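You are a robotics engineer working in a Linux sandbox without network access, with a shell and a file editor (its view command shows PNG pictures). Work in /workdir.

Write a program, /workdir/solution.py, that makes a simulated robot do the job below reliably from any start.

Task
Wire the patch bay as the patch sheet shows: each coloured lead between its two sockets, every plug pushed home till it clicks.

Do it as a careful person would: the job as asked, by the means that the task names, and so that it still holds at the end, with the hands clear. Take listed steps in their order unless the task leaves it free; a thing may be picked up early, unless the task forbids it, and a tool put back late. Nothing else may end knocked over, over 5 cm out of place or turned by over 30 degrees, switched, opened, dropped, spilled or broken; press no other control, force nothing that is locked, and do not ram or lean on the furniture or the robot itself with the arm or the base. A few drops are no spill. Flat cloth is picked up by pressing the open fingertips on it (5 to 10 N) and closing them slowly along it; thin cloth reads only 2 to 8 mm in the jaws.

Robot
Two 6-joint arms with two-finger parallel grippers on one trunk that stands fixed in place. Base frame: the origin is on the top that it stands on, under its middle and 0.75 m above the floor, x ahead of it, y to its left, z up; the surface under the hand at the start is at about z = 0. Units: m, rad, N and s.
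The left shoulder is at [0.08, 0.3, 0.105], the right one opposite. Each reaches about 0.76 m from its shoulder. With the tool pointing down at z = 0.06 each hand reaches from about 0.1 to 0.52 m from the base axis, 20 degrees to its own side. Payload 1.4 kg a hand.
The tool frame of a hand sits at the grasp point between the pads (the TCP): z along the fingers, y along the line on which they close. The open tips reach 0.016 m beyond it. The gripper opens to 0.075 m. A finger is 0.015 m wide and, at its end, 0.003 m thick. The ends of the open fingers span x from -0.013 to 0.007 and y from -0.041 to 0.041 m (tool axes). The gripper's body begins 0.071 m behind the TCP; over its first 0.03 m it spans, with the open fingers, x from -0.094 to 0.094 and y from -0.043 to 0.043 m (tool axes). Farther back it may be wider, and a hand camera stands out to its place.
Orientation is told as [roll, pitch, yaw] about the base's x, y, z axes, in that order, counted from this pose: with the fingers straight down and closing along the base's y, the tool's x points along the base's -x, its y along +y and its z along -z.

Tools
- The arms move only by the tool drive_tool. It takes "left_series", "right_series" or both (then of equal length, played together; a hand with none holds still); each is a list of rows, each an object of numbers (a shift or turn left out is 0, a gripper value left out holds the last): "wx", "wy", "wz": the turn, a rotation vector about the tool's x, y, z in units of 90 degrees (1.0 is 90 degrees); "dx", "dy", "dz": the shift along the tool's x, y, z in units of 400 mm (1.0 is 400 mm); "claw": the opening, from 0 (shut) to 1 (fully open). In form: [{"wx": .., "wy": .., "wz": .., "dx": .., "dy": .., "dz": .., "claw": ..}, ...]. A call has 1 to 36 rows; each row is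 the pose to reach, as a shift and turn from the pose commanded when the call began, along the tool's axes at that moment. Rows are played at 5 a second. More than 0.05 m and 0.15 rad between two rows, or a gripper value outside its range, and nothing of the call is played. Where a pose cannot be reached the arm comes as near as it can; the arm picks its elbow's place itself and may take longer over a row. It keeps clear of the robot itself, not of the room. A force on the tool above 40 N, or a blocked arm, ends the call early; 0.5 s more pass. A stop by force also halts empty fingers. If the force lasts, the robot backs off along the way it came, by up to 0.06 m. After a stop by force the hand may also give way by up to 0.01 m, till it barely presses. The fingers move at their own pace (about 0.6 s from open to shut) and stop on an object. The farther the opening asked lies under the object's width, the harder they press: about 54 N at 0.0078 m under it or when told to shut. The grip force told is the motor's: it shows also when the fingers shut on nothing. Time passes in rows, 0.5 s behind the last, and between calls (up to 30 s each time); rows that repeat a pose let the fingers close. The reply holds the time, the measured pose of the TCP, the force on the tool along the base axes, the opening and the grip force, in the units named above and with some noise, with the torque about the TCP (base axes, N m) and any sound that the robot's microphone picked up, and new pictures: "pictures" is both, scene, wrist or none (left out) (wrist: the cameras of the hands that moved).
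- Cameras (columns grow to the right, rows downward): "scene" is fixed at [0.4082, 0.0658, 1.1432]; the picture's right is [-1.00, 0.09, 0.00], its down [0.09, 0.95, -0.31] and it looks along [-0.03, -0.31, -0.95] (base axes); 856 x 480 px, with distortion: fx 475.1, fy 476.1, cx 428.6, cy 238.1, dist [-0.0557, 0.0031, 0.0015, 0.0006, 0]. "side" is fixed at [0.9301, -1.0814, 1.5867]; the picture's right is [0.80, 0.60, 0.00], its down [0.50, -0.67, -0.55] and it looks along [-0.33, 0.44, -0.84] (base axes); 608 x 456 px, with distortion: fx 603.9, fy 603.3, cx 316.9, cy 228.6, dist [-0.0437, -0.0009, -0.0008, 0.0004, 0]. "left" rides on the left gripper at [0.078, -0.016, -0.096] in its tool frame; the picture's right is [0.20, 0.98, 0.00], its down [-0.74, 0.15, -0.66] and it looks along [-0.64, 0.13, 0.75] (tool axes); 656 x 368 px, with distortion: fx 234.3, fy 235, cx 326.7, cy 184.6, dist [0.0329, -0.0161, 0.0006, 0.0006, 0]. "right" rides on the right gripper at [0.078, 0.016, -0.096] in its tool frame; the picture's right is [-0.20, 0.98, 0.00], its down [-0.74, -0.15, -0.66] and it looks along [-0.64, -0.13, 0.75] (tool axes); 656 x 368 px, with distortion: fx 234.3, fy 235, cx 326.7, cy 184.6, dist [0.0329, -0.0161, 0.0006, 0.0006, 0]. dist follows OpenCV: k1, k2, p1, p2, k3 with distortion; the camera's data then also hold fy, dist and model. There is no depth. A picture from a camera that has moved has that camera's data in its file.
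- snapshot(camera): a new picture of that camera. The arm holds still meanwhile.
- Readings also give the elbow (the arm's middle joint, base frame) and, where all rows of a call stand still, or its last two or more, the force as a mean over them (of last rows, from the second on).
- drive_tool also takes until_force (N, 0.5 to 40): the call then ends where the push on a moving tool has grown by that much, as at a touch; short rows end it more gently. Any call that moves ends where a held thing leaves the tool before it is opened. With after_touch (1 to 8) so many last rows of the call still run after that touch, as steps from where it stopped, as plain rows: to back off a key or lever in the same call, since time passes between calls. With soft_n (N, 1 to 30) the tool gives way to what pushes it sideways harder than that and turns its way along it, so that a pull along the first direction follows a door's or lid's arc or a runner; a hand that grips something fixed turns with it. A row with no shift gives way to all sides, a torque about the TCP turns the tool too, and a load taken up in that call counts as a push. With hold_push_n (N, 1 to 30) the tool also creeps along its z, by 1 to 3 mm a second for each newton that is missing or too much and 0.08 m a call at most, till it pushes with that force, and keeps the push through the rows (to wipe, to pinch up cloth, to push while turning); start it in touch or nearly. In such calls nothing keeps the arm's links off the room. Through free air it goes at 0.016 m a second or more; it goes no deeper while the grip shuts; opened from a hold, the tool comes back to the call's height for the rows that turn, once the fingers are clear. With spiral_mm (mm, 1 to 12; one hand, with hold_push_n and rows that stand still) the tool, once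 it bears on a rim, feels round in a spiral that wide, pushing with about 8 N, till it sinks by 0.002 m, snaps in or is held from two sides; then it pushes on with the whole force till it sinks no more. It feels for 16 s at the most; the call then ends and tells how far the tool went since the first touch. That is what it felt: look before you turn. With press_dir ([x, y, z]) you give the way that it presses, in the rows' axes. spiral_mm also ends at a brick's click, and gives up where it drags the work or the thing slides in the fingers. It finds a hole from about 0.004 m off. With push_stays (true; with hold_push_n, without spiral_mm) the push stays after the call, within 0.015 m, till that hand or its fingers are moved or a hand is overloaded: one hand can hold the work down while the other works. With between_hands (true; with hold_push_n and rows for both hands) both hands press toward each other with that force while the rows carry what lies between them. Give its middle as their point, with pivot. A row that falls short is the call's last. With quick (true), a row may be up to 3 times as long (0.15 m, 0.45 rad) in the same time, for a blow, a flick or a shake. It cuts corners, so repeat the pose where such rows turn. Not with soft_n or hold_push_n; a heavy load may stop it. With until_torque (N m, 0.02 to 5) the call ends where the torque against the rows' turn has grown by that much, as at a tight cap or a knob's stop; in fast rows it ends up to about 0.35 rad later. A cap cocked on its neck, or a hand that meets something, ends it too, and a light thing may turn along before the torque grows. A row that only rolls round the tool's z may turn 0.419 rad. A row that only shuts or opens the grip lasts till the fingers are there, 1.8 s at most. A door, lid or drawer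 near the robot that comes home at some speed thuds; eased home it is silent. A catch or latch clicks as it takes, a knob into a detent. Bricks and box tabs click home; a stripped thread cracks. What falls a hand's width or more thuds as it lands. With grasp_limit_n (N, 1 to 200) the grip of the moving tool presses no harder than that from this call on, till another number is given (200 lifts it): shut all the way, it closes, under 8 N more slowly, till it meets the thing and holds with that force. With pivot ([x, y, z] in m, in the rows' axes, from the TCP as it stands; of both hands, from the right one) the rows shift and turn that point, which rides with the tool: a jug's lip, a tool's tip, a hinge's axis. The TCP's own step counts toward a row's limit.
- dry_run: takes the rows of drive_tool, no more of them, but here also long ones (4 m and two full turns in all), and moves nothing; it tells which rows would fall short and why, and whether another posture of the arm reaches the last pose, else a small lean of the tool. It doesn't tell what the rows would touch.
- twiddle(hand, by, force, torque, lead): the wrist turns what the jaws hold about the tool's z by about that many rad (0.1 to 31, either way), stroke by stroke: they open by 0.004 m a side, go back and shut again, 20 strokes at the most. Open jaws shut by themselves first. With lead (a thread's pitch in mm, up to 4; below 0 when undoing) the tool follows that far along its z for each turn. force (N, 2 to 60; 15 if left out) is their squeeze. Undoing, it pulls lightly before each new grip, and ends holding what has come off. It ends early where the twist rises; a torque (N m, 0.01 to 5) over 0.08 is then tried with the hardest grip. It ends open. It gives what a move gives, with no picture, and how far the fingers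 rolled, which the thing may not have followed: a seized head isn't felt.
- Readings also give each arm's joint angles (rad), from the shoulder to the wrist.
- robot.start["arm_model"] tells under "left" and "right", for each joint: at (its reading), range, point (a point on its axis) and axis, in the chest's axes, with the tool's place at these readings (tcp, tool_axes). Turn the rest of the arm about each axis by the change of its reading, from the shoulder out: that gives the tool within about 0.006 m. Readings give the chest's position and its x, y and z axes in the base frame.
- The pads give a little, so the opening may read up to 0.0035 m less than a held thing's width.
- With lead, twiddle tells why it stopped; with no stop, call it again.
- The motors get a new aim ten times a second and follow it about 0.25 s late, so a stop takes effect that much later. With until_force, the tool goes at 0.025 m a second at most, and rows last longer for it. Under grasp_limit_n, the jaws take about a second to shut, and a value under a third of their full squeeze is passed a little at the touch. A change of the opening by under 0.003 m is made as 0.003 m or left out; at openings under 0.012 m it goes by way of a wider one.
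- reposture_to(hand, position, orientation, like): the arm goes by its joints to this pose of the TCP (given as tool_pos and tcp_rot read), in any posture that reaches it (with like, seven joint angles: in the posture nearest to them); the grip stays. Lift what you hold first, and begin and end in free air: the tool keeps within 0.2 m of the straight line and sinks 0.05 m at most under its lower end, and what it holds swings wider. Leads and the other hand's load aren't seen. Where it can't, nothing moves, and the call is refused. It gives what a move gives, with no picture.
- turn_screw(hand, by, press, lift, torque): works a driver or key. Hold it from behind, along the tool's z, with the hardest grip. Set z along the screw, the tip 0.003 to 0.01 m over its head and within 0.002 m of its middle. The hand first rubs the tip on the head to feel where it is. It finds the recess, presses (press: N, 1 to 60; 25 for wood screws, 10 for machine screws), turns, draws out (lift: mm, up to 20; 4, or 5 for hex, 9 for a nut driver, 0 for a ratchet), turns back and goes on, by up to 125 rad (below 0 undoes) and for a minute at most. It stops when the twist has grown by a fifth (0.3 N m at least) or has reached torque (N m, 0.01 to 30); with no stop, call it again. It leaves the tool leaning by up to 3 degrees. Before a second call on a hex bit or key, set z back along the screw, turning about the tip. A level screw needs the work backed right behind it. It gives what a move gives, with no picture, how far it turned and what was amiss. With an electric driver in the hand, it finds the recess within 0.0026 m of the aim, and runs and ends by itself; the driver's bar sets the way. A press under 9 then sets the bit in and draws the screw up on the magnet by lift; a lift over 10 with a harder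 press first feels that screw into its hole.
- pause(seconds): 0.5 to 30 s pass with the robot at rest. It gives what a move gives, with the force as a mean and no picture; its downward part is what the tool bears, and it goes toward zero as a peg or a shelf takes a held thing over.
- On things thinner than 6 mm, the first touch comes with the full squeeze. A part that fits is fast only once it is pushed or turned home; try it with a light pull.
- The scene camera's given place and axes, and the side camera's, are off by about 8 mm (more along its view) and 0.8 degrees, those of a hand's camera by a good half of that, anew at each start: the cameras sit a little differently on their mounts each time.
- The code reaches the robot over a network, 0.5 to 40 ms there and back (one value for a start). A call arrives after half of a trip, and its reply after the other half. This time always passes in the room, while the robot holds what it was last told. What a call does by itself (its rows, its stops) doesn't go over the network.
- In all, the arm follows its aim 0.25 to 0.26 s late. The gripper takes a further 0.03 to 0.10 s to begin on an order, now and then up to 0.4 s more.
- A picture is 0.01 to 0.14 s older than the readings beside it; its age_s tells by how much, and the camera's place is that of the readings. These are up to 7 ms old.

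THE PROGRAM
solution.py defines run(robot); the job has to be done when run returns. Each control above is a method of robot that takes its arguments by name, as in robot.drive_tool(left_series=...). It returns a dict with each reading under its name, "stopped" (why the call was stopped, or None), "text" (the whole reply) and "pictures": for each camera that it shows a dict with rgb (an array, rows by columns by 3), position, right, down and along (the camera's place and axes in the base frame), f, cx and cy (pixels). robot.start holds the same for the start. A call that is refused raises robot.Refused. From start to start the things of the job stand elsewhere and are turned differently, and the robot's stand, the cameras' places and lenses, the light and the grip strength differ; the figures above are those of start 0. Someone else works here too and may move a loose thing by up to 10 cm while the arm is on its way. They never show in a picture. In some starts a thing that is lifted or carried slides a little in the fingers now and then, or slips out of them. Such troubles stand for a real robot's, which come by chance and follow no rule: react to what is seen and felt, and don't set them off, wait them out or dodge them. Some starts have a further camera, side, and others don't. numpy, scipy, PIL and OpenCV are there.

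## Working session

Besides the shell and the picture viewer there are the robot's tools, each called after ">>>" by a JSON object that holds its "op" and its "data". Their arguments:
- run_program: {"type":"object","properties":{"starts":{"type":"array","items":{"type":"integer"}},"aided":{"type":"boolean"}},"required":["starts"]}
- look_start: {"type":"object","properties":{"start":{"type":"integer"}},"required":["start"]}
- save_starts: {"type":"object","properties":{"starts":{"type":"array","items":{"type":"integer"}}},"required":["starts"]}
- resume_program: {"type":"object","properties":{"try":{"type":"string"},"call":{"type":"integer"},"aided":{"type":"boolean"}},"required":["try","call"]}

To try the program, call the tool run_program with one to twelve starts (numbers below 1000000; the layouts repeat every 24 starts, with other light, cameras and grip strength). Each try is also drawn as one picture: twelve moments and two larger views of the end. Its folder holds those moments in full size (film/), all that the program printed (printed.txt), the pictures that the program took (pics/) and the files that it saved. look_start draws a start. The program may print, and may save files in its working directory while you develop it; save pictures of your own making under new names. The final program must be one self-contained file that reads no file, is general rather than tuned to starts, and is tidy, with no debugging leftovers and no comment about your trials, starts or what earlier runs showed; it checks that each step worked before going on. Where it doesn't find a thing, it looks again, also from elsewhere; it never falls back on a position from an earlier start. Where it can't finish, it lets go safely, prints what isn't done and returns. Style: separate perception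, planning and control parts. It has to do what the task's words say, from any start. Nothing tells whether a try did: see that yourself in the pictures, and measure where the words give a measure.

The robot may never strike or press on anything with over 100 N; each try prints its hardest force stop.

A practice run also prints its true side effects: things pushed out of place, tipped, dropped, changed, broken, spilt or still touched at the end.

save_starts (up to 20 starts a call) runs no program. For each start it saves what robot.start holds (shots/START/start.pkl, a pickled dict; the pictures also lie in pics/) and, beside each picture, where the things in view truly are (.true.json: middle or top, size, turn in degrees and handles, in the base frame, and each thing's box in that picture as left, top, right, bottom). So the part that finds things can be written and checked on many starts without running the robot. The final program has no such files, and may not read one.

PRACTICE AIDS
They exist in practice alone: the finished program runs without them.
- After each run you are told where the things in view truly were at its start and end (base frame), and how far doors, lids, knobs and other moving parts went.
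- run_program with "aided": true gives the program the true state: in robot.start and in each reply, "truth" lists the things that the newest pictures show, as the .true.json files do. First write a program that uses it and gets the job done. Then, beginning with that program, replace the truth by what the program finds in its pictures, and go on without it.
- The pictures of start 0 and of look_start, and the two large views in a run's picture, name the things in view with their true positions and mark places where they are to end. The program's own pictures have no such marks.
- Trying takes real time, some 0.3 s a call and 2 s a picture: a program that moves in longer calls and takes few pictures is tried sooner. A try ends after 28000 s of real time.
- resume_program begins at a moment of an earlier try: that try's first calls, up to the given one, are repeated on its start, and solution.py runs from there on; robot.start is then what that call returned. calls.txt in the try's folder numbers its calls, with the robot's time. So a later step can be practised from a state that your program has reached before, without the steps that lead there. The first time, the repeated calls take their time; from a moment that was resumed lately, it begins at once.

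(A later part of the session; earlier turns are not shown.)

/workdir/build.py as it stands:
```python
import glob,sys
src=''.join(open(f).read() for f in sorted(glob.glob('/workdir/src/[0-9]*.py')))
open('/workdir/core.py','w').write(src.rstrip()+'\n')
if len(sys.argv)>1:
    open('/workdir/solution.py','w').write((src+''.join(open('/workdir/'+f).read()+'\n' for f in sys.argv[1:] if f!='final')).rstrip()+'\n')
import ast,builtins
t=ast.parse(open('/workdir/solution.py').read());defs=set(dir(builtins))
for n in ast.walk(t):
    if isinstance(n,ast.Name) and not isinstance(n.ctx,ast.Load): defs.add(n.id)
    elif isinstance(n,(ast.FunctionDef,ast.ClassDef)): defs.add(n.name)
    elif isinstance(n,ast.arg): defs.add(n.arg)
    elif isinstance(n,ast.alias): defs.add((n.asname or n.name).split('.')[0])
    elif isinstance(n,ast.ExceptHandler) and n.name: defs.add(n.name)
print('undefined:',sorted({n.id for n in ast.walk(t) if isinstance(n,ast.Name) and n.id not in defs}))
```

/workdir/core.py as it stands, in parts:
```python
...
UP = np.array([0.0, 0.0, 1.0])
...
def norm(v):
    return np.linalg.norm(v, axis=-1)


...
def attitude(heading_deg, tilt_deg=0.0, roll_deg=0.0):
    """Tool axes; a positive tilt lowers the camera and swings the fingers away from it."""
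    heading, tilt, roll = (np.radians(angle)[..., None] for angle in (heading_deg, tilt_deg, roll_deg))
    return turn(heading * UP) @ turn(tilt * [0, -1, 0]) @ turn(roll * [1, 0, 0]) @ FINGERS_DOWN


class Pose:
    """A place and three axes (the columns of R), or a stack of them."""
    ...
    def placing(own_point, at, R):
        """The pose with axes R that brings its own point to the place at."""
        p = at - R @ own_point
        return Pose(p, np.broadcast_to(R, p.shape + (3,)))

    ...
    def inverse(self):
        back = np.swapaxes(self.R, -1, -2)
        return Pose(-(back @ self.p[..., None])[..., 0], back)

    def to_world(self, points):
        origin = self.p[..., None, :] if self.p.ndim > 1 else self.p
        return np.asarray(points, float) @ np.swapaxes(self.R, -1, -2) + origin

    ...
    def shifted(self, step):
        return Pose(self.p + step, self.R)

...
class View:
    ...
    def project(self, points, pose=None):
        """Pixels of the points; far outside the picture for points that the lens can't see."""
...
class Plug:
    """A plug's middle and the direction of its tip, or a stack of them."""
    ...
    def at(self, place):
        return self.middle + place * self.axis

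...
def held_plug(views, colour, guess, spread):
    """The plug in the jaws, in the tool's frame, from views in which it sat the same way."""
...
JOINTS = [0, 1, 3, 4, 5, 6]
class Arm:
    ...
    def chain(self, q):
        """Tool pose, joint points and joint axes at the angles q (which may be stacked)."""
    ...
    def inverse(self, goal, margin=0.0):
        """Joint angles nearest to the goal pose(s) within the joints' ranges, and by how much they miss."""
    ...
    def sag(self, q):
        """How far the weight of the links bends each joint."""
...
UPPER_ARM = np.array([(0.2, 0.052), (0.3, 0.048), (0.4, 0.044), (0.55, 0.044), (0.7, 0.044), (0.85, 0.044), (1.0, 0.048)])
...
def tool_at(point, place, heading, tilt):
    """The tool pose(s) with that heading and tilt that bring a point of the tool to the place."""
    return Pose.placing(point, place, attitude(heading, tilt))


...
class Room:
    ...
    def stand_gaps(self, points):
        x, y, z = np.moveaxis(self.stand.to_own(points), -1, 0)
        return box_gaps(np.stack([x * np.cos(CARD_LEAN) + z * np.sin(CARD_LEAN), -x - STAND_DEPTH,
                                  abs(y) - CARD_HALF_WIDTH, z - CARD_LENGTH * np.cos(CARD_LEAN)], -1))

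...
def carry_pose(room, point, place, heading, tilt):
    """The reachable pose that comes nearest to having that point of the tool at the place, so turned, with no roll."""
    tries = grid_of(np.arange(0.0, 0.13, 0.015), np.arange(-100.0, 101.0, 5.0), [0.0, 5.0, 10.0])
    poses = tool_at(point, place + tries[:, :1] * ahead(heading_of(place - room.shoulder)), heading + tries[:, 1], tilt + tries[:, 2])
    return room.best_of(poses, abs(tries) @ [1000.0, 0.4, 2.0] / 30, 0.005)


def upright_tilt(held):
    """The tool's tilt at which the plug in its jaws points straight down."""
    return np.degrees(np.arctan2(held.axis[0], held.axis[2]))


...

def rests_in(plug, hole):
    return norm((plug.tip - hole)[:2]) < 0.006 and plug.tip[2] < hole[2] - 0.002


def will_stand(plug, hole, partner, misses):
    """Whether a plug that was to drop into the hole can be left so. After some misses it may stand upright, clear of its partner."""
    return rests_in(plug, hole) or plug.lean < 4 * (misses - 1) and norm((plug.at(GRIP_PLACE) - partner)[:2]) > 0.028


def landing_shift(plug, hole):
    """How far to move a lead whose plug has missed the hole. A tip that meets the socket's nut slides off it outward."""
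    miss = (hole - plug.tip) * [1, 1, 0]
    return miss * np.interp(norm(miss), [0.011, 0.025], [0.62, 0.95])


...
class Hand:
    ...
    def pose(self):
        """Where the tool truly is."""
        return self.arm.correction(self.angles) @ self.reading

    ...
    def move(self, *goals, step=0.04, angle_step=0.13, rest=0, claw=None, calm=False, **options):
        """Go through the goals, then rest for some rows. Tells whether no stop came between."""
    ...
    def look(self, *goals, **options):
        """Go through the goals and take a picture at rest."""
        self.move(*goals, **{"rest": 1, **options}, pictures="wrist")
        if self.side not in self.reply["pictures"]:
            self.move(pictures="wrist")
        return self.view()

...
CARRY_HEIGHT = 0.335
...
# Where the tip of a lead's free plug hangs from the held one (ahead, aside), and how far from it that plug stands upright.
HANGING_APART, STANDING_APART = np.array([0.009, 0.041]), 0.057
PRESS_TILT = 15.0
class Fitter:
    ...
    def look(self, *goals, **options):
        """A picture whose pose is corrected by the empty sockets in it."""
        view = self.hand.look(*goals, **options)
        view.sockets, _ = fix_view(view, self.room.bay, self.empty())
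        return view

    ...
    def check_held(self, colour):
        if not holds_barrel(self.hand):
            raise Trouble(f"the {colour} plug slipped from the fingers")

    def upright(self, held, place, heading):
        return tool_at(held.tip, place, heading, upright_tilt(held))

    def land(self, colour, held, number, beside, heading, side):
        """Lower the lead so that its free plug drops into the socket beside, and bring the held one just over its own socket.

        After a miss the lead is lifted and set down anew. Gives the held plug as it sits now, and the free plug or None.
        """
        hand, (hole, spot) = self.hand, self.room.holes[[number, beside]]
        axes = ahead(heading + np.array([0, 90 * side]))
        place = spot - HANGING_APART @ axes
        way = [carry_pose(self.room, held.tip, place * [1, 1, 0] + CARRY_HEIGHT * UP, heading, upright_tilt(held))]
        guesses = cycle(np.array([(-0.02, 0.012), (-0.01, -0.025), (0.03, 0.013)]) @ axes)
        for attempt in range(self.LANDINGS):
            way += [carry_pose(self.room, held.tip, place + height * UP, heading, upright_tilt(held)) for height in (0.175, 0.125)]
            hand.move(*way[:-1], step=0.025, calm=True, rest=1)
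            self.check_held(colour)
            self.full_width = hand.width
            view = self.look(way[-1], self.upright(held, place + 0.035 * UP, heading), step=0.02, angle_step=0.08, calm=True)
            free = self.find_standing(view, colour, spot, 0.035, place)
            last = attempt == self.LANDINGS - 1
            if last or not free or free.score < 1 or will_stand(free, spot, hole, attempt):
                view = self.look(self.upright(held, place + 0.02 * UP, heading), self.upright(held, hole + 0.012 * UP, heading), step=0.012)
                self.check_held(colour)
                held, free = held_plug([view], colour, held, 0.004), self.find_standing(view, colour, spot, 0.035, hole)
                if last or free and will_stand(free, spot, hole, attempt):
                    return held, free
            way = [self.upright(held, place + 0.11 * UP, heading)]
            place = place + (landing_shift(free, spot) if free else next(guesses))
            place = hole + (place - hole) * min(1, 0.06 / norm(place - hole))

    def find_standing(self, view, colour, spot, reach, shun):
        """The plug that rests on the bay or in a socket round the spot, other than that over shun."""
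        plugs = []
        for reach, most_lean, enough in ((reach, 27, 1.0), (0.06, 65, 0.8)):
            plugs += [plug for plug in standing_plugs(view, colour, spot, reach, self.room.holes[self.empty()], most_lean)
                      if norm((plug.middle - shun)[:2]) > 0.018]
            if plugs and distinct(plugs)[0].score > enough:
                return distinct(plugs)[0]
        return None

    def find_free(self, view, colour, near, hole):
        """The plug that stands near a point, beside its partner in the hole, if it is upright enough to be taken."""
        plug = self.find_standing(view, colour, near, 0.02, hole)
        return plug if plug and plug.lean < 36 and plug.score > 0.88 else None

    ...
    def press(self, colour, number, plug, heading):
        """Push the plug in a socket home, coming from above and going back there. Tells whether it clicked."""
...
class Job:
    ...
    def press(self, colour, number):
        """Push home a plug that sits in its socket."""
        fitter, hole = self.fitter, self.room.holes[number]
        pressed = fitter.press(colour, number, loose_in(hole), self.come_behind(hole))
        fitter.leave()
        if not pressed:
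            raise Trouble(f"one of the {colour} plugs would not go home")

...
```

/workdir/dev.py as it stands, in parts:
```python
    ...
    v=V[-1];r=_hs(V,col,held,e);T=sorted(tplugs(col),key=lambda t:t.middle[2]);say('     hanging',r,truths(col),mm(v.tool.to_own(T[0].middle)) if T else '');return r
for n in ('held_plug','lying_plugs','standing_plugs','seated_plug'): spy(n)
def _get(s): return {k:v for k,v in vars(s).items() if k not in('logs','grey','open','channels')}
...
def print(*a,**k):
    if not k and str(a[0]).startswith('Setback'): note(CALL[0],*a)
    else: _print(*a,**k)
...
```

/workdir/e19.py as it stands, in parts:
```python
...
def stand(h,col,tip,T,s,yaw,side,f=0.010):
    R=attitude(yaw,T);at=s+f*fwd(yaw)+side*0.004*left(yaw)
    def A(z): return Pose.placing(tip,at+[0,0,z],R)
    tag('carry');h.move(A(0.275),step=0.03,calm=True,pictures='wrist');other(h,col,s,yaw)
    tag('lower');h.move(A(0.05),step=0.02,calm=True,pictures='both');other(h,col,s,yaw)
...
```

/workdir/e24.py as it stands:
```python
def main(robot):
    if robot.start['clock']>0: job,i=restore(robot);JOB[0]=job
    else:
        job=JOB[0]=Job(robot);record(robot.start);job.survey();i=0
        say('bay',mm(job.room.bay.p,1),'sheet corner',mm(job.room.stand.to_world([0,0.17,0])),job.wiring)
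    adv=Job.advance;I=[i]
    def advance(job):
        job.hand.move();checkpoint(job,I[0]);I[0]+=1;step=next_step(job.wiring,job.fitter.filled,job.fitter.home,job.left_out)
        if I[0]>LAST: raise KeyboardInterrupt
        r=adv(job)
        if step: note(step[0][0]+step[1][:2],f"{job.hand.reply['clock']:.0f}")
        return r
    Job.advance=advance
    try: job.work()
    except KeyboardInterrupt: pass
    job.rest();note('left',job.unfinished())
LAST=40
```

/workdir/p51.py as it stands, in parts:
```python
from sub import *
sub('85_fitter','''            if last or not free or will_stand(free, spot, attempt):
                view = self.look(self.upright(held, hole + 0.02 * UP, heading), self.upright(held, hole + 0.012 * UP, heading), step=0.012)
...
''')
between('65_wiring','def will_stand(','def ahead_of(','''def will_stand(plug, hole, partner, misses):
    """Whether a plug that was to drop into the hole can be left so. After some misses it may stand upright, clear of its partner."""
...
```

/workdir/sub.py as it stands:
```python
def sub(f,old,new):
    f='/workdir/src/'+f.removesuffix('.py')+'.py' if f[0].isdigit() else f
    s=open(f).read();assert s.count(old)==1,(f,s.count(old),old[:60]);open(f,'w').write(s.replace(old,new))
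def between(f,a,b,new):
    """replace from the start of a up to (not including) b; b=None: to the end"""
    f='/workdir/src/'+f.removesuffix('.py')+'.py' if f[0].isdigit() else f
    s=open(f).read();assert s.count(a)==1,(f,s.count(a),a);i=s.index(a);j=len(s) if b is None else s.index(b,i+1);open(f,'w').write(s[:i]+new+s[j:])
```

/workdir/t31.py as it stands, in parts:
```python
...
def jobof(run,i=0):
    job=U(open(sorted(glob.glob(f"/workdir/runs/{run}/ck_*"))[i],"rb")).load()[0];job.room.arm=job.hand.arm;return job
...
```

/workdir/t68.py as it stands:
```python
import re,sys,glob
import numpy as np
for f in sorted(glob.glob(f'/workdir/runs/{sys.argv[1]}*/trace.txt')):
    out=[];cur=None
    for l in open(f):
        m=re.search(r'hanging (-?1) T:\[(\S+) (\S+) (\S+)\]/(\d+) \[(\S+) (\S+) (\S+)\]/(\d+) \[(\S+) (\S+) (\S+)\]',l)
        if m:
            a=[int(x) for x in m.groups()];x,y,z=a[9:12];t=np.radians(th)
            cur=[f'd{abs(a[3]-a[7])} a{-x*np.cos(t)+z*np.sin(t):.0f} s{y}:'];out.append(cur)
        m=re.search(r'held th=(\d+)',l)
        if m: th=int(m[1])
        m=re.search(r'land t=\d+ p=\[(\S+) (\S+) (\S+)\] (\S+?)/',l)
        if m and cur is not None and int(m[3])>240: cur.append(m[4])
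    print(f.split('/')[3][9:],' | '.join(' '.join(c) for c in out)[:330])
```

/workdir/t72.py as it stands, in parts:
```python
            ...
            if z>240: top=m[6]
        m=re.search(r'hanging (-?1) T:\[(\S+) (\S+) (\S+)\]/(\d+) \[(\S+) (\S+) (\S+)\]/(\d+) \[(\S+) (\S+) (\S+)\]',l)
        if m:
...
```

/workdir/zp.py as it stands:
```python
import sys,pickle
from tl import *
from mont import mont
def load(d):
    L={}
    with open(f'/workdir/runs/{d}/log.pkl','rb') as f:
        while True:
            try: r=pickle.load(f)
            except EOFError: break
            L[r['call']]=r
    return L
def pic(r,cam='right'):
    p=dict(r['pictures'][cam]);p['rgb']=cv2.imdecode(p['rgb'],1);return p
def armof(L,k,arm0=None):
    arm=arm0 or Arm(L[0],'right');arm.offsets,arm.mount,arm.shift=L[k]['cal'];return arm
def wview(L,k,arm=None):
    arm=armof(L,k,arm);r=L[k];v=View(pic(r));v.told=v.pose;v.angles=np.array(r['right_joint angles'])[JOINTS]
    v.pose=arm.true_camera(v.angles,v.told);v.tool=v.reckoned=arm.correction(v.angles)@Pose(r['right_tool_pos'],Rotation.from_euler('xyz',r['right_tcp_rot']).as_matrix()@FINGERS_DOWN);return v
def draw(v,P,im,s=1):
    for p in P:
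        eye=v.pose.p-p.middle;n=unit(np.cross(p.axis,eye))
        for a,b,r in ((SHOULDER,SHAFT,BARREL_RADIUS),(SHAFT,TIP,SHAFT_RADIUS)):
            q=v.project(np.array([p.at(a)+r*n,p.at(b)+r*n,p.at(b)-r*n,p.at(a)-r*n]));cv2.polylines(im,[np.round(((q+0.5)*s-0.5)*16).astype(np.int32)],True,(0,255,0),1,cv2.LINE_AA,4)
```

```bash
cd /workdir && sed -i 's/hanging (-?1) T:/hanging (-?1) +T:/' t72.py t68.py && python3 t72.py | sed 's/tart//'
```

```text
2419 bl d129 a57 s49 h-43 [21 -33 81]/21 1.24 | ye d94 a29 s48 h-43 [12 -7 82]/17 1.19
3002 bl d96 a2 s59 h-43 [5 1 83]/14 1.20 | ye d89 a26 s42 h-43 [5 -2 82]/16 1.24
3015 bl d97 a19 s63 h-43 [9 0 83]/12 1.24 | ye d92 a22 s48 h-43 [11 -1 83]/12 1.24
3019 bl d121 a48 s46 h-43 [20 -33 82]/17 1.30 | ye d90 a17 s38 h-43 [4 1 83]/15 1.14
3022 bl d35 a4 s18 h-43 [-29 -25 83]/15 None | ye d89 a18 s38 h-43 [6 -3 82]/15 1.19
_s43 bl d125 a46 s45 h-43 [22 -32 82]/18 1.22 | ye d93 a31 s41 h-44 [10 -4 82]/16 1.26
3001 bl d96 a7 s64 h-43 [4 5 75]/10 1.05 | ye d89 a14 s51 h-43 [7 14 83]/11 1.08 | or d95 a31 s60 h-13 [5 7 76]/14 1.09 | wh d110 a36 s64 h6 [14 17 83]/4 1.22 | pu d87 a-6 s35 h-18 [-3 19 83]/13 1.08
3003 bl d94 a13 s54 h-43 [2 16 83]/13 1.14 | ye d103 a34 s48 h-44 [23 -12 83]/15 1.24 | or d93 a14 s56 h-33 [15 5 83]/14 1.21 | wh d101 a19 s68 h-24 [7 16 83]/14 1.20 | pu d97 a32 s40 h-19 [-5 -7 80]/28 1.19
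3005 bl d96 a-1 s67 h-33 [-8 19 83]/13 1.12 | ye d56 a30 s31 h-14 [-6 -4 83]/14 1.30 | or d94 a16 s54 h5 [-13 19 81]/21 1.09 | or d87 a24 s-35 h15 [-25 -35 70]/51 1.18 | or d116 a17 s53 h5 [-4 -4 65]/61 1.27 | or d116 a21 s64 h5 [-24 -43 57]/74 1.20 | wh d64 a26 s-26 h-31 [-18 -42 82]/17 1.31 | pu d87 a-10 s42 h-25 [14 17 83]/8 1.30
3006 bl d95 a14 s66 h-42 [-3 10 83]/15 1.14 | ye d91 a17 s45 h-44 [11 7 83]/12 1.19 | or d95 a-1 s57 h-34 [4 12 83]/14 1.21 | wh d98 a9 s65 h-23 [-2 23 83]/14 1.11 | pu d87 a2 s45 h-13 [-3 16 83]/13 1.12
3007 bl d93 a18 s57 h-43 [-7 10 82]/19 1.19 | ye d93 a4 s39 h-44 [2 12 83]/12 1.30 | or d91 a5 s55 h-33 [8 10 83]/13 1.20 | wh d41 a15 s8 h-23 [-37 -21 120]/5 0.83 | wh d24 a18 s13 h-29 [-19 -9 119]/7 None | wh d29 a18 s4 h-29 [-14 -9 92]/14 None | wh d42 a5 s-16 h-29 [-29 -13 83]/9 None | pu d93 a9 s38 h-18 [8 9 83]/14 1.30
3009 bl d99 a22 s57 h-43 [4 5 76]/10 1.15 | ye d92 a19 s52 h-43 [7 15 83]/11 1.28 | or d99 a7 s63 h-34 [-4 26 82]/20 1.10 | wh d100 a-2 s67 h-28 [10 20 83]/9 1.16 | pu d91 a-0 s57 h-19 [-3 21 83]/14 1.17
3010 
3011 bl d67 a7 s50 h-43 [-9 9 83]/13 1.01 | ye d89 a-1 s37 h-43 [1 17 83]/12 1.07 | or d98 a33 s53 h-39 [17 -4 83]/14 1.24 | wh d101 a21 s53 h-29 [35 13 53]/2 0.81 | pu d89 a21 s42 h-19 [1 21 83]/13 1.02
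3012 bl d93 a4 s58 h-43 [1 15 83]/13 1.26 | ye d87 a4 s47 h-43 [3 16 83]/12 1.26 | or d94 a4 s63 h-33 [5 4 75]/10 1.23 | wh d99 a18 s66 h-23 [0 7 82]/19 1.25 | pu d91 a26 s45 h-18 [6 14 83]/14 1.22
3019 bl d126 a47 s43 h-43 [21 -27 82]/19 1.31 | ye d90 a17 s42 h-44 [3 9 83]/15 1.11 | or d94 a22 s-46 h-34 [-39 -53 82]/17 1.17 | wh d99 a23 s48 h-23 [5 -2 81]/21 1.35 | pu d73 a25 s48 h-19 [5 4 75]/10 1.08
3022 bl d36 a14 s17 h-43 [-29 -28 82]/18 None | ye d93 a18 s45 h-42 [5 -1 82]/19 1.30 | or d102 a26 s56 h-33 [6 3 76]/11 1.08 | wh d70 a13 s-31 h-23 [-46 -42 83]/13 1.20 | pu d95 a28 s46 h-13 [3 12 83]/13 1.21
3023 bl d96 a30 s58 h-43 [15 1 83]/13 1.27 | ye d87 a22 s35 h-43 [11 8 83]/12 1.30 | or d103 a35 s57 h-34 [21 -2 83]/14 1.24 | wh d97 a27 s61 h-24 [5 15 83]/14 1.21 | pu d95 a27 s60 h-19 [1 15 83]/15 1.26
```

```bash
cd /workdir && cat > t73.py <<'E'
from t31 import *
held=Plug([0.0101,0,0.0207],[np.sin(np.radians(56)),0,np.cos(np.radians(56))])
for run,k in (('052_start3005',140),('052_start3011',200),('052_start3007',243)):
  L=load(run);v=wview(L,k);cam=v.tool.inverse()@v.pose
  for h,nod in ((0.035,0),(0.02,0),(0.012,0),(0.035,10),(0.035,15),(0.025,10),(0.025,14)):
    T=tool_at(held.tip,np.array([0,0,h]),0.,56.);T=Pose.placing(held.at(-0.06),T.to_world(held.at(-0.06)),attitude(0.,56.-nod));v.pose=T@cam
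    A=np.arange(-0.06,0.09,0.001)
    print(h,nod,[round(A[(v.project(np.column_stack([A,A*0+s,A*0]))[:,1]>2).argmax()]*1e3) for s in (0.03,0.045,0.06,-0.045)],end=' ; ')
  print()
E
python3 t73.py; sed -n 1,200p src/70_hand.py
```

```text
0.035 0 [7, 14, 20, -24] ; 0.02 0 [-19, -12, -6, -50] ; 0.012 0 [-32, -26, -20, -60] ; 0.035 10 [-15, -10, -5, -39] ; 0.035 15 [-25, -20, -16, -47] ; 0.025 10 [-27, -22, -17, -51] ; 0.025 14 [-33, -29, -24, -55] ; 
0.035 0 [18, 24, 31, -13] ; 0.02 0 [-8, -2, 5, -40] ; 0.012 0 [-22, -16, -9, -54] ; 0.035 10 [-7, -2, 3, -31] ; 0.035 15 [-17, -13, -8, -39] ; 0.025 10 [-19, -14, -9, -43] ; 0.025 14 [-25, -21, -16, -48] ; 
0.035 0 [7, 13, 19, -24] ; 0.02 0 [-20, -13, -7, -51] ; 0.012 0 [-34, -27, -21, -60] ; 0.035 10 [-16, -11, -6, -39] ; 0.035 15 [-25, -21, -16, -47] ; 0.025 10 [-28, -23, -18, -52] ; 0.025 14 [-34, -29, -25, -56] ; 
# =============================================================================
# Control: one hand
# =============================================================================

class Trouble(Exception):
    """A step did not work out."""


def interpolate(start, goals, step, angle_step):
    """Poses that lead from the start through the goals in steps no longer than given."""
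    poses = []
    for goal in goals:
        distance, angle = start.gap_to(goal)
        count = max(1, int(np.ceil(max(distance / step, angle / angle_step))))
        swing = rotvec_of(start.R.T @ goal.R)
        poses += [Pose(start.p + part * (goal.p - start.p), start.R @ turn(part * swing))
                  for part in np.arange(1, count + 1) / count]
        start = goal
    return poses


def calmed(path, rows=4):
    """The path averaged over one swing of a hanging plug, so that it leaves the plug still."""
    path = path[:1] * (rows - 2) + path + path[-1:] * (rows - 1)
    parts = [Pose.stack(path[i:i + rows]) for i in range(len(path) - rows + 1)]
    return [Pose(part.p.mean(axis=0), Rotation.from_matrix(part.R).mean().as_matrix()) for part in parts]


class Hand:
    """Drives one arm. Goals are true poses of the tool; the arm model turns them into commands."""

    MOST_ROWS = 36

    def __init__(self, robot, side):
        self.robot, self.side = robot, side
        self.arm = Arm(robot.start, side)
        self.reply = robot.start
        self.command = self.reading
        self.heard, self.seen = "", None

    def read(self, name):
        return self.reply[f"{self.side}_{name}"]

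    @property
    def angles(self):
        return np.array(self.read("joint angles"))[JOINTS]

    @property
    def reading(self):
        return Pose(self.read("tool_pos"), Rotation.from_euler("xyz", self.read("tcp_rot")).as_matrix() @ FINGERS_DOWN)

    @property
    def pose(self):
        """Where the tool truly is."""
        return self.arm.correction(self.angles) @ self.reading

    @property
    def aim(self):
        """Where the tool would truly come to rest in free air."""
        return self.arm.correction(self.angles) @ self.command

    @property
    def width(self):
        return self.read("width")

    def held_back(self, limit):
        """Whether something has stopped the last move, or keeps the hand farther than the limit off its aim."""
        return bool(self.reply.get("stopped")) or norm(self.command.p - self.reading.p) > limit

    def move(self, *goals, step=0.04, angle_step=0.13, rest=0, claw=None, calm=False, **options):
        """Go through the goals, then rest for some rows. Tells whether no stop came between."""
        path = interpolate(self.aim, goals, step, angle_step) if goals else []
        path = calmed([self.aim] + path) if calm else path
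        readings = list(self.arm.reading_for(Pose.stack(path))) if path else []
        readings = interpolate(self.command, readings, 0.048, 0.145) if path else [self.command]
        readings += readings[-1:] * rest
        pictures = options.pop("pictures", "none")
        while readings:
            part, readings = readings[:self.MOST_ROWS], readings[self.MOST_ROWS:]
            if not self.play(part, claw, pictures="none" if readings else pictures, **options):
                return False
        return True

    def play(self, readings, claw, **options):
        rows = []
        for reading in readings:
            own = self.command.inverse() @ reading
            values = np.concatenate([own.p / 0.4, rotvec_of(own.R) / (np.pi / 2)])
            rows.append(dict(zip(("dx", "dy", "dz", "wx", "wy", "wz"), values.tolist())))
            if claw is not None:
                rows[-1]["claw"] = float(claw)
        self.reply = self.robot.drive_tool(**{f"{self.side}_series": rows}, **options)
        self.heard += str(self.reply.get("heard") or "")
        short = re.search(r"row (\d+): .*?short by ([\d.]+) m and ([\d.]+) rad", self.reply["text"])
        whole = not self.reply["stopped"] and not short
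        if whole:
            self.command = readings[-1]
        elif not self.reply["stopped"]:
            before, row = ([self.command] + readings)[int(short[1]) - 1:int(short[1]) + 1]
            line = Pose.stack([before] + interpolate(before, [row], 0.0005, 0.002))
            distance, angle = line.gap_to(row)
            self.command = line[np.argmin(abs(distance - float(short[2])) + 0.1 * abs(angle - float(short[3])))]
        else:
            self.command = self.reading
        return whole

    def look(self, *goals, **options):
        """Go through the goals and take a picture at rest."""
        self.move(*goals, **{"rest": 1, **options}, pictures="wrist")
        if self.side not in self.reply["pictures"]:
            self.move(pictures="wrist")
        return self.view()

    def view(self):
        """The hand camera's picture of the last move, with the camera's true pose."""
        view = View(self.reply["pictures"][self.side])
        view.told, view.angles = view.pose, self.angles
        view.pose = self.arm.true_camera(view.angles, view.told)
        view.tool = view.reckoned = self.pose
        self.seen = view
        return view
```

```bash
cd /workdir && cat > p55.py <<'E'
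from sub import *
sub('85_fitter','np.array([0.009, 0.041])','np.array([0.005, 0.045])')
between('85_fitter','        place = spot - HANGING_APART @ axes','    def find_standing(','''        place = spot - HANGING_APART @ axes
        way = [carry_pose(self.room, held.tip, place * [1, 1, 0] + CARRY_HEIGHT * UP, heading, upright_tilt(held))]
        descent = [pose.shifted(-place) for pose in descending(self.room, held, place, heading)]
        guesses = cycle(np.array([(-0.02, 0.012), (-0.012, -0.028), (0.032, 0.016)]) @ axes)
        for attempt in range(self.LANDINGS):
            hand.move(*way, descent[0].shifted(place), step=0.025, calm=True, rest=1)
            self.check_held(colour)
            self.full_width = hand.width
            view = self.look(*(pose.shifted(place) for pose in descent[1:]), step=0.02, angle_step=0.08, calm=True)
            free = self.find_standing(view, colour, spot, 0.035, place, 0.93)
            last = attempt == self.LANDINGS - 1
            if last or not free or will_stand(free, spot, hole, attempt):
                view = self.look(self.upright(held, place + 0.02 * UP, heading), self.upright(held, hole + 0.012 * UP, heading), step=0.012)
                self.check_held(colour)
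                held, free = held_plug([view], colour, held, 0.004), self.find_standing(view, colour, spot, 0.035, hole, 0.93)
                if last or free and will_stand(free, spot, hole, attempt):
                    return held, free
            way = [self.upright(held, place + 0.11 * UP, heading)]
            place = place + (landing_shift(free, spot) if free else next(guesses))
            place = hole + (place - hole) * min(1, 0.06 / norm(place - hole))

''')
sub('85_fitter','''spot, reach, shun):
        """The plug that rests on the bay or in a socket round the spot, other than that over shun."""''','''spot, reach, shun, least):
        """The plug that rests on the bay or in a socket round the spot, other than that over shun, if it scores enough."""''')
sub('85_fitter','((reach, 27, 1.0), (0.06, 65, 0.8))','((reach, 30, 1.1), (0.06, 65, least))')
sub('85_fitter','''self.find_standing(view, colour, near, 0.02, hole)
        return plug if plug and plug.lean < 36 and plug.score > 0.88 else None''','''self.find_standing(view, colour, near, 0.02, hole, 0.88)
        return plug if plug and plug.lean < 36 else None''')
sub('65_wiring','def rests_in(plug, hole):','''def descending(room, held, place, heading):
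    """Poses that lower the held plug toward a place on the bay. In the last the hand nods, to show where its partner's tip is."""
    high = [carry_pose(room, held.tip, place + height * UP, heading, upright_tilt(held)) for height in (0.175, 0.125)]
    low, pivot = tool_at(held.tip, place + 0.035 * UP, heading, upright_tilt(held)), held.at(-0.06)
    return [*high, low, tool_at(pivot, low.to_world(pivot) - 0.007 * UP, heading, upright_tilt(held) - 12)]


def rests_in(plug, hole):''')
E
python3 p55.py; python3 build.py dev.py e24.py;  awk '/CHECKPOINT 9 /,/CHECKPOINT 11 /' runs/052_start3005/trace.txt | sed 's/err \[[^]]*\] tip \[[^]]*\] [0-9]*deg;*//g; s/standing_plugs/sp/; s/  */ /g' | grep -v "lp \|find_lead\|pinch\|find_standing" | cut -c1-150 | sed -n '8,175p'
```

```text
undefined: []
513 take.stand_up t=1247 p=[258 -637 74] -10/56/-1 e=[-5 -1 -6] w=12.8 
 held th=57 [9.0 0.4 16.4] 1.02 tip [253.9 -636.6 22.5] lean 1.1 n 0 fix [0.0 0.0 0.0] T:[257 -640 61]/1 [235 -592 35]/25
 < stand_up P([9.0 0.4 16.4] [ 0.84 -0. 0.55] 1.02)
514 take.hoist t=1251 p=[248 -631 375] -57/66/1 e=[-7 1 -11] w=12.5 
 hanging 1 T:[244 -636 361]/8 [281 -603 274]/11 [91 42 49]
 < hoist 1
 < take (P([9.0 0.4 16.4] [ 0.84 -0. 0.55] 1.02), 1)
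515 set_in.land t=1257 p=[295 -201 265] -25/56/0 e=[4 0 -6] w=12.8 
516 set_in.land t=1260 p=[281 -208 128] -46/56/1 e=[4 1 -3] w=12.5 
 sp purple [324 -165 84]/8 1.30 T:[277 -205 115]/1 [323 -166 83]/8
517 set_in.land t=1265 p=[272 -215 264] 43/57/1 e=[3 -2 -7] w=12.8 
518 set_in.land t=1271 p=[273 -218 128] -46/56/1 e=[4 0 -4] w=12.8 
 sp purple [326 -171 84]/2 1.35 T:[268 -216 114]/1 [326 -171 84]/3
519 set_in.land t=1276 p=[259 -222 266] 39/57/1 e=[2 -0 -6] w=12.8 
520 set_in.land t=1281 p=[260 -225 126] -45/56/2 e=[3 2 -5] w=12.8 
 sp purple [331 -204 77]/34 0.63 [304 -185 82]/18 0.59 T:[254 -221 112]/2 [244 -170 56]/34
 sp purple [254 -169 71]/36 0.75 [334 -206 68]/55 0.68 T:[254 -221 112]/2 [244 -170 56]/34
521 set_in.land t=1283 p=[276 -225 105] -47/56/1 e=[3 3 -4] w=12.8 
 held th=57 [9.3 0.5 17.0] 1.10 tip [272.0 -221.1 52.2] lean 0.7 n 5 fix [-1.8 0.7 -0.2] T:[271 -221 91]/2 [246 -170 56]/46
 sp purple [348 -217 78]/29 0.67 [284 -231 79]/31 0.63 T:[271 -221 91]/2 [246 -170 56]/46
 sp purple [371 -232 71]/50 0.75 [348 -217 78]/29 0.67 T:[271 -221 91]/2 [246 -170 56]/46
522 set_in.land t=1289 p=[253 -199 265] 54/57/0 e=[3 -0 -6] w=12.8 
523 set_in.land t=1295 p=[257 -203 123] -45/54/3 e=[4 0 -6] w=12.8 
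 sp purple [352 -167 81]/20 0.55 [342 -167 81]/20 0.50 T:[251 -199 109]/4 [273 -148 39]/20
 sp purple [259 -225 81]/18 0.76 [409 -191 55]/79 0.69 T:[251 -199 109]/4 [273 -148 39]/20
524 set_in.land t=1297 p=[277 -225 104] -46/56/0 e=[4 2 -5] w=12.8 
 held th=58 [9.7 0.5 16.9] 1.10 tip [272.0 -220.8 51.6] lean 1.6 n 6 fix [-2.0 1.1 -0.3] T:[272 -221 90]/1 [280 -144 32]/36
 sp purple [277 -223 82]/23 0.65 [377 -177 81]/26 0.64 T:[272 -221 90]/1 [280 -144 32]/36
 sp purple [292 -242 83]/11 0.71 [298 -251 77]/38 0.66 T:[272 -221 90]/1 [280 -144 32]/36
525 set_in.land t=1303 p=[228 -209 265] 44/58/1 e=[1 1 -7] w=12.8 
526 set_in.land t=1309 p=[238 -213 121] -43/51/5 e=[3 1 -4] w=12.8 
 sp purple [370 -204 69]/53 0.67 [361 -199 77]/34 0.64 T:[231 -209 107]/7 [226 -169 34]/29
 sp purple [403 -219 55]/78 0.75 [412 -218 65]/60 0.75 T:[231 -209 107]/7 [226 -169 34]/29
527 set_in.land t=1312 p=[275 -228 105] -45/58/-0 e=[2 -1 -4] w=12.8 
 held th=58 [9.9 0.2 16.8] 1.08 tip [270.1 -225.0 51.8] lean 0.4 n 5 fix [-2.0 1.0 -0.6] T:[269 -225 90]/0 [221 -173 33]/40
 sp purple [293 -248 81]/21 0.63 [272 -225 81]/18 0.63 T:[269 -225 90]/0 [221 -173 33]/40
 sp purple [380 -246 59]/72 0.73 [313 -210 61]/70 0.72 T:[269 -225 90]/0 [221 -173 33]/40
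528 set_in.land t=1317 p=[259 -223 265] 38/58/1 e=[2 -2 -7] w=12.8 
529 set_in.land t=1322 p=[262 -225 127] -45/56/2 e=[4 1 -4] w=12.8 
 sp purple [335 -196 76]/36 0.63 [307 -183 78]/31 0.62 T:[256 -221 112]/2 [244 -167 56]/35
 sp purple [354 -210 61]/67 0.74 [264 -166 73]/46 0.71 T:[256 -221 112]/2 [244 -167 56]/35
530 set_in.land t=1325 p=[276 -226 106] -46/57/1 e=[3 1 -3] w=12.8 
 held th=58 [10.5 0.8 16.6] 1.08 tip [271.7 -221.9 52.9] lean 0.3 n 5 fix [-1.8 0.6 -0.3] T:[271 -222 92]/1 [246 -167 56]/47
 sp purple [351 -214 79]/29 0.70 [333 -200 80]/28 0.66 T:[271 -222 92]/1 [246 -167 56]/47
 sp purple [375 -228 74]/42 0.78 [368 -223 80]/24 0.74 T:[271 -222 92]/1 [246 -167 56]/47
531 set_in.land t=1330 p=[253 -199 265] 49/58/1 e=[2 -0 -8] w=12.8 
532 set_in.land t=1336 p=[258 -204 123] -45/55/4 e=[4 1 -6] w=12.8 
 sp purple [274 -240 80]/22 0.72 [370 -176 75]/40 0.56 T:[252 -199 108]/4 [277 -148 39]/20
 sp purple [260 -222 81]/22 0.80 [272 -145 66]/58 0.72 T:[252 -199 108]/4 [277 -148 39]/20
533 set_in.land t=1338 p=[275 -226 106] -46/57/1 e=[3 2 -4] w=12.8 
 held th=58 [10.7 0.2 16.4] 1.07 tip [271.4 -221.8 51.9] lean 0.7 n 5 fix [-1.6 1.0 -0.4] T:[270 -222 91]/1 [281 -145 32]/34
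 sp purple [272 -220 82]/25 0.64 [359 -172 79]/28 0.60 T:[270 -222 91]/1 [281 -145 32]/34
 sp purple [289 -242 83]/10 0.69 [380 -178 80]/27 0.67 T:[270 -222 91]/1 [281 -145 32]/34
534 set_in.land t=1344 p=[229 -209 267] 44/58/1 e=[2 1 -6] w=12.8 
535 set_in.land t=1350 p=[239 -214 120] -43/51/5 e=[4 1 -6] w=12.8 
 sp purple [386 -213 66]/59 0.71 [374 -208 69]/53 0.71 T:[231 -209 105]/7 [225 -171 34]/31
 sp purple [420 -224 65]/61 0.76 [408 -223 57]/75 0.75 T:[231 -209 105]/7 [225 -171 34]/31
536 set_in.land t=1352 p=[275 -227 104] -46/57/0 e=[2 1 -6] w=12.8 
 held th=59 [10.9 0.4 16.8] 1.05 tip [269.4 -221.7 49.8] lean 1.8 n 5 fix [-2.0 1.1 -0.4] T:[269 -223 89]/1 [220 -174 33]/41
 sp purple [274 -225 80]/26 0.66 [296 -242 78]/27 0.53 T:[269 -223 89]/1 [220 -174 33]/41
 sp purple [374 -247 56]/77 0.73 [317 -214 61]/69 0.72 T:[269 -223 89]/1 [220 -174 33]/41
 < land (P([10.9 0.4 16.8] [0.86 0. 0.51] 1.05), None)
537 bring.set_in t=1358 p=[290 -221 382] 39/60/1 e=[2 -4 -6] w=12.8 
538 set_in.land t=1362 p=[280 -204 270] 49/60/0 e=[2 -1 -4] w=12.8 
539 set_in.land t=1368 p=[282 -208 130] -46/59/2 e=[5 0 -3] w=12.8 
 sp purple [324 -164 83]/13 1.20 T:[277 -205 115]/1 [322 -164 83]/13
540 set_in.land t=1373 p=[277 -214 266] 43/59/1 e=[4 -2 -8] w=12.8 
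541 set_in.land t=1379 p=[275 -216 129] -45/59/1 e=[3 1 -5] w=12.8 
 sp purple [267 -187 75]/43 0.74 [287 -197 75]/40 0.65 T:[269 -212 113]/1 [259 -190 68]/47
 sp purple [269 -193 73]/46 0.91 [281 -202 69]/53 0.86 T:[269 -212 113]/1 [259 -190 68]/47
542 set_in.land t=1381 p=[275 -225 106] -46/59/1 e=[3 3 -4] w=12.8 
 held th=60 [12.0 0.6 16.6] 1.03 tip [270.5 -221.2 51.6] lean 0.4 n 4 fix [-2.2 -0.3 -0.1] T:[270 -221 90]/0 [247 -194 56]/48
 sp purple [269 -214 78]/30 0.53 [288 -229 80]/25 0.41 T:[270 -221 90]/0 [247 -194 56]/48
 sp purple [307 -224 63]/67 0.69 [251 -190 62]/67 0.59 T:[270 -221 90]/0 [247 -194 56]/48
543 set_in.land t=1386 p=[270 -190 267] 53/60/1 e=[4 -2 -7] w=12.8 
544 set_in.land t=1392 p=[272 -194 131] -45/57/3 e=[4 1 -1] w=12.8 
 sp purple [281 -218 83]/15 0.67 T:[266 -189 115]/2 [311 -147 40]/10
 sp purple [329 -153 55]/79 0.69 [299 -139 68]/56 0.69 T:[266 -189 115]/2 [311 -147 40]/10
545 set_in.land t=1395 p=[276 -226 108] -46/59/1 e=[3 2 -4] w=12.8 
 held th=60 [12.0 0.5 15.5] 1.05 tip [271.2 -222.1 53.3] lean 0.1 n 5 fix [-1.7 0.4 -0.6] T:[270 -222 92]/1 [311 -146 36]/21
 sp purple [286 -238 83]/20 0.63 [273 -223 81]/17 0.63 T:[270 -222 92]/1 [311 -146 36]/21
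 sp purple [311 -149 57]/75 0.74 [294 -145 63]/63 0.68 T:[270 -222 92]/1 [311 -146 36]/21
546 set_in.land t=1400 p=[246 -199 268] 48/60/1 e=[4 -1 -5] w=12.8 
547 set_in.land t=1406 p=[252 -205 124] -44/54/4 e=[4 2 -4] w=12.8 
 sp purple [369 -173 81]/23 0.54 [342 -168 82]/21 0.51 T:[244 -199 108]/5 [268 -143 36]/24
 sp purple [428 -194 59]/72 0.70 [412 -189 61]/68 0.70 T:[244 -199 108]/5 [268 -143 36]/24
548 set_in.land t=1409 p=[276 -226 106] -46/59/1 e=[2 3 -5] w=12.8 
 held th=60 [12.3 0.4 16.1] 1.06 tip [271.0 -220.9 51.0] lean 0.8 n 5 fix [-2.1 1.1 -0.6] T:[270 -221 90]/0 [274 -145 33]/34
 sp purple [361 -173 77]/35 0.65 [277 -215 80]/28 0.60 T:[270 -221 90]/0 [274 -145 33]/34
 sp purple [294 -247 80]/25 0.67 [384 -180 78]/33 0.66 T:[270 -221 90]/0 [274 -145 33]/34
549 set_in.land t=1414 p=[275 -212 268] 43/61/1 e=[2 -1 -7] w=12.8 
550 set_in.land t=1420 p=[276 -217 129] -46/60/2 e=[4 0 -5] w=12.8 
 sp purple [272 -223 81]/22 0.52 T:[270 -212 113]/1 [246 -192 56]/44
 sp purple [255 -194 61]/59 0.71 [351 -257 61]/67 0.69 T:[270 -212 113]/1 [246 -192 56]/44
551 set_in.land t=1422 p=[275 -227 107] -46/60/0 e=[2 1 -5] w=12.8 
 held th=61 [12.8 0.4 15.8] 1.07 tip [269.3 -222.5 51.5] lean 0.7 n 3 fix [-2.1 0.6 -0.3] T:[269 -223 90]/1 [247 -193 56]/48
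 sp purple [270 -223 82]/15 0.57 [285 -232 82]/22 0.52 T:[269 -223 90]/1 [247 -193 56]/48
 sp purple [277 -202 66]/59 0.70 [310 -224 63]/65 0.68 T:[269 -223 90]/1 [247 -193 56]/48
552 set_in.land t=1428 p=[270 -189 268] 53/61/1 e=[3 -1 -7] w=12.8 
553 set_in.land t=1434 p=[273 -194 129] -46/58/4 e=[4 2 -3] w=12.8 
 sp purple [277 -213 80]/22 0.72 [273 -206 81]/13 0.65 T:[266 -189 112]/2 [303 -141 37]/15
 sp purple [277 -213 79]/21 0.72 [313 -254 80]/26 0.61 T:[266 -189 112]/2 [303 -141 37]/15
554 set_in.land t=1436 p=[277 -226 107] -46/60/1 e=[3 2 -5] w=12.8 
 held th=59 [13.3 0.3 15.3] 1.09 tip [272.2 -222.0 51.5] lean 1.3 n 5 fix [-1.9 0.5 -0.4] T:[271 -222 90]/1 [306 -146 36]/22
 sp purple [290 -243 82]/19 0.70 [279 -218 78]/33 0.58 T:[271 -222 90]/1 [306 -146 36]/22
 sp purple [314 -150 55]/75 0.73 [291 -145 62]/64 0.70 T:[271 -222 90]/1 [306 -146 36]/22
555 set_in.land t=1442 p=[247 -199 269] 49/59/1 e=[4 -1 -6] w=12.8 
556 set_in.land t=1448 p=[254 -207 126] -44/54/4 e=[5 0 -4] w=12.8 
 sp purple [366 -170 83]/22 0.51 [345 -164 82]/14 0.50 T:[245 -201 109]/5 [270 -148 38]/22
 sp purple [418 -189 61]/69 0.71 [405 -185 58]/74 0.68 T:[245 -201 109]/5 [270 -148 38]/22
557 set_in.land t=1450 p=[279 -227 107] -46/59/0 e=[4 2 -5] w=12.8 
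 held th=59 [13.0 0.6 15.8] 1.08 tip [273.0 -222.1 51.5] lean 0.4 n 4 fix [-2.1 0.6 -0.7] T:[272 -222 90]/0 [274 -144 32]/37
 sp purple [282 -229 79]/28 0.60 [279 -217 79]/33 0.57 T:[272 -222 90]/0 [274 -144 32]/37
 sp purple [275 -227 79]/32 0.65 [297 -241 78]/29 0.56 T:[272 -222 90]/0 [274 -144 32]/37
558 set_in.land t=1456 p=[276 -212 269] 43/59/1 e=[2 -2 -6] w=12.8 
559 set_in.land t=1462 p=[277 -218 133] -47/59/2 e=[4 -0 -2] w=12.8 
 sp purple [329 -170 83]/6 1.24 T:[270 -213 116]/1 [328 -170 83]/5
560 set_in.land t=1464 p=[278 -227 108] -46/59/1 e=[3 2 -4] w=12.8 
 held th=59 [13.7 0.5 15.5] 1.10 tip [271.9 -221.1 51.7] lean 0.4 n 4 fix [-1.7 0.7 -0.4] T:[271 -221 90]/1 [327 -173 84]/1
 sp purple [330 -174 83]/2 1.28 T:[271 -221 90]/1 [327 -173 84]/1
 < land (P([13.7 0.5 15.5] [0.86 0. 0.51] 1.10), P([329.8 -174.2 83.0] [-0.04 -0. -1. ] 1.28))
561 seat.align t=1465 p=[278 -226 104] -47/59/1 e=[4 3 -4] w=12.8 
 held th=59 [13.5 0.5 15.6] 1.09 tip [272.8 -221.0 48.6] lean 0.5 n 6 fix [-1.9 0.5 -0.5] T:[272 -221 87]/1 [328 -173 84]/2
562 seat.align t=1466 p=[276 -230 104] -46/59/1 e=[3 3 -5] w=12.8 
 held th=60 [13.8 0.3 15.2] 1.07 tip [270.7 -223.4 48.3] lean 2.5 n 6 fix [-1.7 0.6 -0.5] T:[269 -225 87]/1 [329 -176 83]/5
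563 seat.align t=1467 p=[277 -231 105] -42/59/-4 e=[2 1 -5] w=12.8 
 held th=60 [13.6 0.5 15.4] 1.05 tip [269.0 -228.0 49.5] lean 2.7 n 5 fix [-1.7 0.1 -0.5] T:[270 -227 88]/2 [331 -175 83]/7
564 seat.align t=1468 p=[277 -230 105] -45/60/-0 e=[3 0 -4] w=12.8 
 held th=60 [13.9 0.5 15.2] 1.05 tip [271.0 -225.7 49.5] lean 0.5 n 5 fix [-1.3 -0.6 -0.3] T:[270 -226 88]/1 [330 -176 83]/6
 < align (P([13.9 0.5 15.2] [0.87 0. 0.49] 1.05), [ 0.271 -0.2257 0.0495])
565 seat.push_in t=1469 p=[276 -229 98] -46/59/1 e=[4 0 -0] w=12.8 
566 seat.push_in t=1470 p=[277 -229 93] -46/60/1 e=[5 -1 0] w=12.8 
567 seat.push_in t=1471 p=[277 -229 89] -46/59/1 e=[9 -2 7] w=12.8 
568 seat.push_in t=1473 p=[276 -228 82] -46/59/0 e=[11 -3 9] w=12.8 
 < push_in 0.0157
569 set_in.seat t=1473 p=[278 -229 83] -45/60/-1 e=[1 -1 1] w=12.8 
570 set_in.seat t=1474 p=[279 -228 81] -46/60/0 e=[2 0 -1] w=24.6 
 seated_plug purple [271 -225 66]/0 1.01 T:[271 -226 66]/0 [336 -190 77]/36
 < seat P([271.0 -225.2 65.7] [-0. 0.01 -1. ] 1.01)
571 set_in.step_back t=1476 p=[263 -209 85] -44/57/-1 e=[5 0 -4] w=24.6 
 sp purple [341 -192 77]/36 1.10 T:[271 -226 66]/0 [336 -190 77]/36
 sp purple [343 -194 77]/33 1.04 T:[271 -226 66]/0 [336 -190 77]/36
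 < step_back P([342.9 -193.5 77.0] [-0.23 0.5 -0.84] 1.04)
572 take_free.take_upright t=1478 p=[336 -178 90] -61/26/1 e=[5 -2 -3] w=40.6 
 sp purple [338 -191 76]/37 0.96 [335 -186 83]/1 0.76 T:[271 -226 66]/0 [337 -190 77]/36
 sp purple [338 -191 76]/37 0.96 [272 -202 71]/49 0.89 T:[271 -226 66]/0 [337 -190 77]/36
 < take_upright None
573 take_free.take_upright t=1480 p=[330 -168 88] -60/11/-0 e=[4 -1 -5] w=58.6 
 sp purple [339 -192 74]/40 1.05 [338 -188 82]/10 0.93 T:[271 -226 66]/1 [338 -191 76]/38
 < take_upright None
574 unplug.take_upright t=1482 p=[256 -188 60] -49/46/3 e=[7 19 -24] w=33.1 
575 unplug.take_upright t=1484 p=[328 -167 89] -61/10/-0 e=[3 -1 -4] w=33.3 
 < take_upright None
576 unplug.take_upright t=1487 p=[248 -185 70] -46/33/1 e=[5 14 -14] w=33.1 
577 unplug.take_upright t=1489 p=[327 -168 89] -60/11/-0 e=[2 -2 -4] w=33.1 
 < take_upright None
## 577 Setback: the purple plug could not be taken out of its socket
578 let_go t=1490 p=[327 -168 89] -60/11/-0 e=[2 -2 -4] w=33.1 
579 let_go.back_off t=1490 p=[313 -146 96] -60/10/-1 e=[3 -4 -5] w=33.3 
580 let_go.leave t=1492 p=[259 -142 133] -39/10/-11 e=[0 0 0] w=33.1 heard: pop | stopped in row 6 (right hand): the force on the tool passed its limi
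## 580 leave heard: pop | stopped in row 6 : the force on the tool passed its limit
## bpu 1492
581 t=1493 p=[262 -143 133] -39/11/-11 e=[3 -1 -0] w=33.1 
CHECKPOINT 10 call 581
582 retrieve.come_behind t=1497 p=[291 -159 233] -23/45/2 e=[5 -1 13] w=33.3 
 < come_behind -44.0000
583 take_free.take_upright t=1499 p=[308 -168 118] -47/56/6 e=[17 -4 14] w=40.3 
584 take_free.take_upright t=1500 p=[294 -159 230] -23/46/2 e=[7 1 10] w=40.3 
```

```bash
cd /workdir && cat > t74.py <<'E'
from t31 import *
import re
for d in sorted(glob.glob('/workdir/runs/052_*')+glob.glob('/workdir/runs/046_*')):
    run=d.split('/')[-1]
    if '3010' in run: continue
    job=jobof(run);room=job.room;arm=job.hand.arm;L=load(run);B=[]
    K=[k for k in L if k>14 and L[k].get('side')=='right'];q=np.array([L[k]['right_joint angles'] for k in K])[:,JOINTS]
    joints=arm.chain(q+arm.offsets+arm.sag(q))[1]
    axis=joints[:,1,None]+UPPER_ARM[:,:1]*(joints[:,2]-joints[:,1])[:,None]
    b=100*(UPPER_ARM[:,1]-room.stand_gaps(axis)).max(axis=-1);o=np.argsort(-b)[:4]
    pr=[(k,re.search(r'hardest press[^\n]*',L[k]['text'])[0][-6:]) for k in K if 'hardest press' in L[k]['text']][:1]
    print(run[-4:],int(run.split('start')[1])%24,room.stand.p[:2].round(3),*[f"{K[i]}:{L[K[i]]['tag'].split('.')[-1][:8]}:{b[i]:.1f}" for i in o],pr)
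E
timeout 580 python3 t74.py
```

```text
3000 0 [ 0.191 -0.585] 251:pinch:-1.1 252:pinch:-1.1 253:pinch:-1.1 198:stand_up:-1.1 []
3002 2 [ 0.146 -0.561] 725:take_upr:2.6 296:back_off:2.0 657:pinch:1.0 656:pinch:1.0 []
3004 4 [ 0.167 -0.603] 220:stand_up:-1.5 340:take_upr:-1.7 279:stand_up:-2.1 380:seat:-3.6 []
3008 8 [ 0.181 -0.546] 305:take_upr:1.5 308:draw_out:1.0 339:align:1.0 338:finish:1.0 []
3013 13 [ 0.161 -0.567] 300:take_upr:0.8 244:stand_up:-1.7 339:push_in:-2.0 338:push_in:-2.1 []
3014 14 [ 0.095 -0.529] 313:take_upr:-4.4 190:stand_up:-5.7 356:align:-5.8 360:push_in:-5.9 []
3015 15 [ 0.178 -0.585] 424:inspect:-1.3 426::-1.3 425:inspect:-1.3 453:inspect:-1.3 []
3016 16 [ 0.185 -0.537] 179:hoist:5.2 225:pinch:3.2 226:pinch:3.1 228:pinch:3.1 []
3017 17 [ 0.174 -0.571] 220:pinch:0.3 221:pinch:0.3 218:pinch:0.1 219:pinch:0.1 []
3018 18 [ 0.153 -0.558] 309:take_upr:2.2 349:push_in:1.9 350:push_in:1.9 348:push_in:1.9 []
3020 20 [ 0.132 -0.563] 296:take_upr:3.3 338:seat:1.7 337:seat:1.7 336:push_in:1.6 []
3021 21 [ 0.128 -0.538] 296:take_upr:4.4 297:take_upr:3.0 298:take_upr:3.0 330:push_in:3.0 []
3001 1 [ 0.175 -0.543] 256:swivel:2.7 255:drag:2.7 327:take_upr:2.4 254:pinch:2.2 []
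3003 3 [ 0.165 -0.608] 291:stand_up:-0.5 19:stand_up:-1.0 488:inspect:-2.5 489:inspect:-2.5 []
3005 5 [ 0.127 -0.532] 375:land:3.8 175:land:3.8 380:land:3.8 170:land:3.8 []
3006 6 [ 0.113 -0.568] 318:take_upr:3.0 353:align:1.6 352:align:1.6 357:push_in:1.5 []
3007 7 [ 0.116 -0.567] 885:take_upr:2.1 922:align:0.5 921:finish:0.5 929:seat:0.5 [(248, ': 33 N')]
3009 9 [ 0.147 -0.61 ] 73:stand_up:-0.1 276:stand_up:-0.5 277:hoist:-0.7 267:pinch:-1.1 [(209, ': 32 N')]
3011 11 [ 0.132 -0.564] 341:take_upr:0.3 344:draw_out:-1.7 343:take_upr:-1.8 342:take_upr:-1.8 []
3012 12 [ 0.151 -0.578] 311:take_upr:1.6 244:stand_up:-0.8 349:seat:-0.9 344:align:-0.9 []
3019 19 [ 0.143 -0.571] 364:take_upr:1.6 487:inspect:0.2 486:inspect:0.2 417:leave:-0.3 []
3022 22 [ 0.176 -0.568] 323:take_upr:1.4 253:stand_up:0.1 448:inspect:0.0 449:inspect:0.0 []
3023 23 [ 0.17 -0.55] 317:take_upr:1.4 247:find_lea:0.3 246:find_lea:0.3 250:pinch:0.3 []
```

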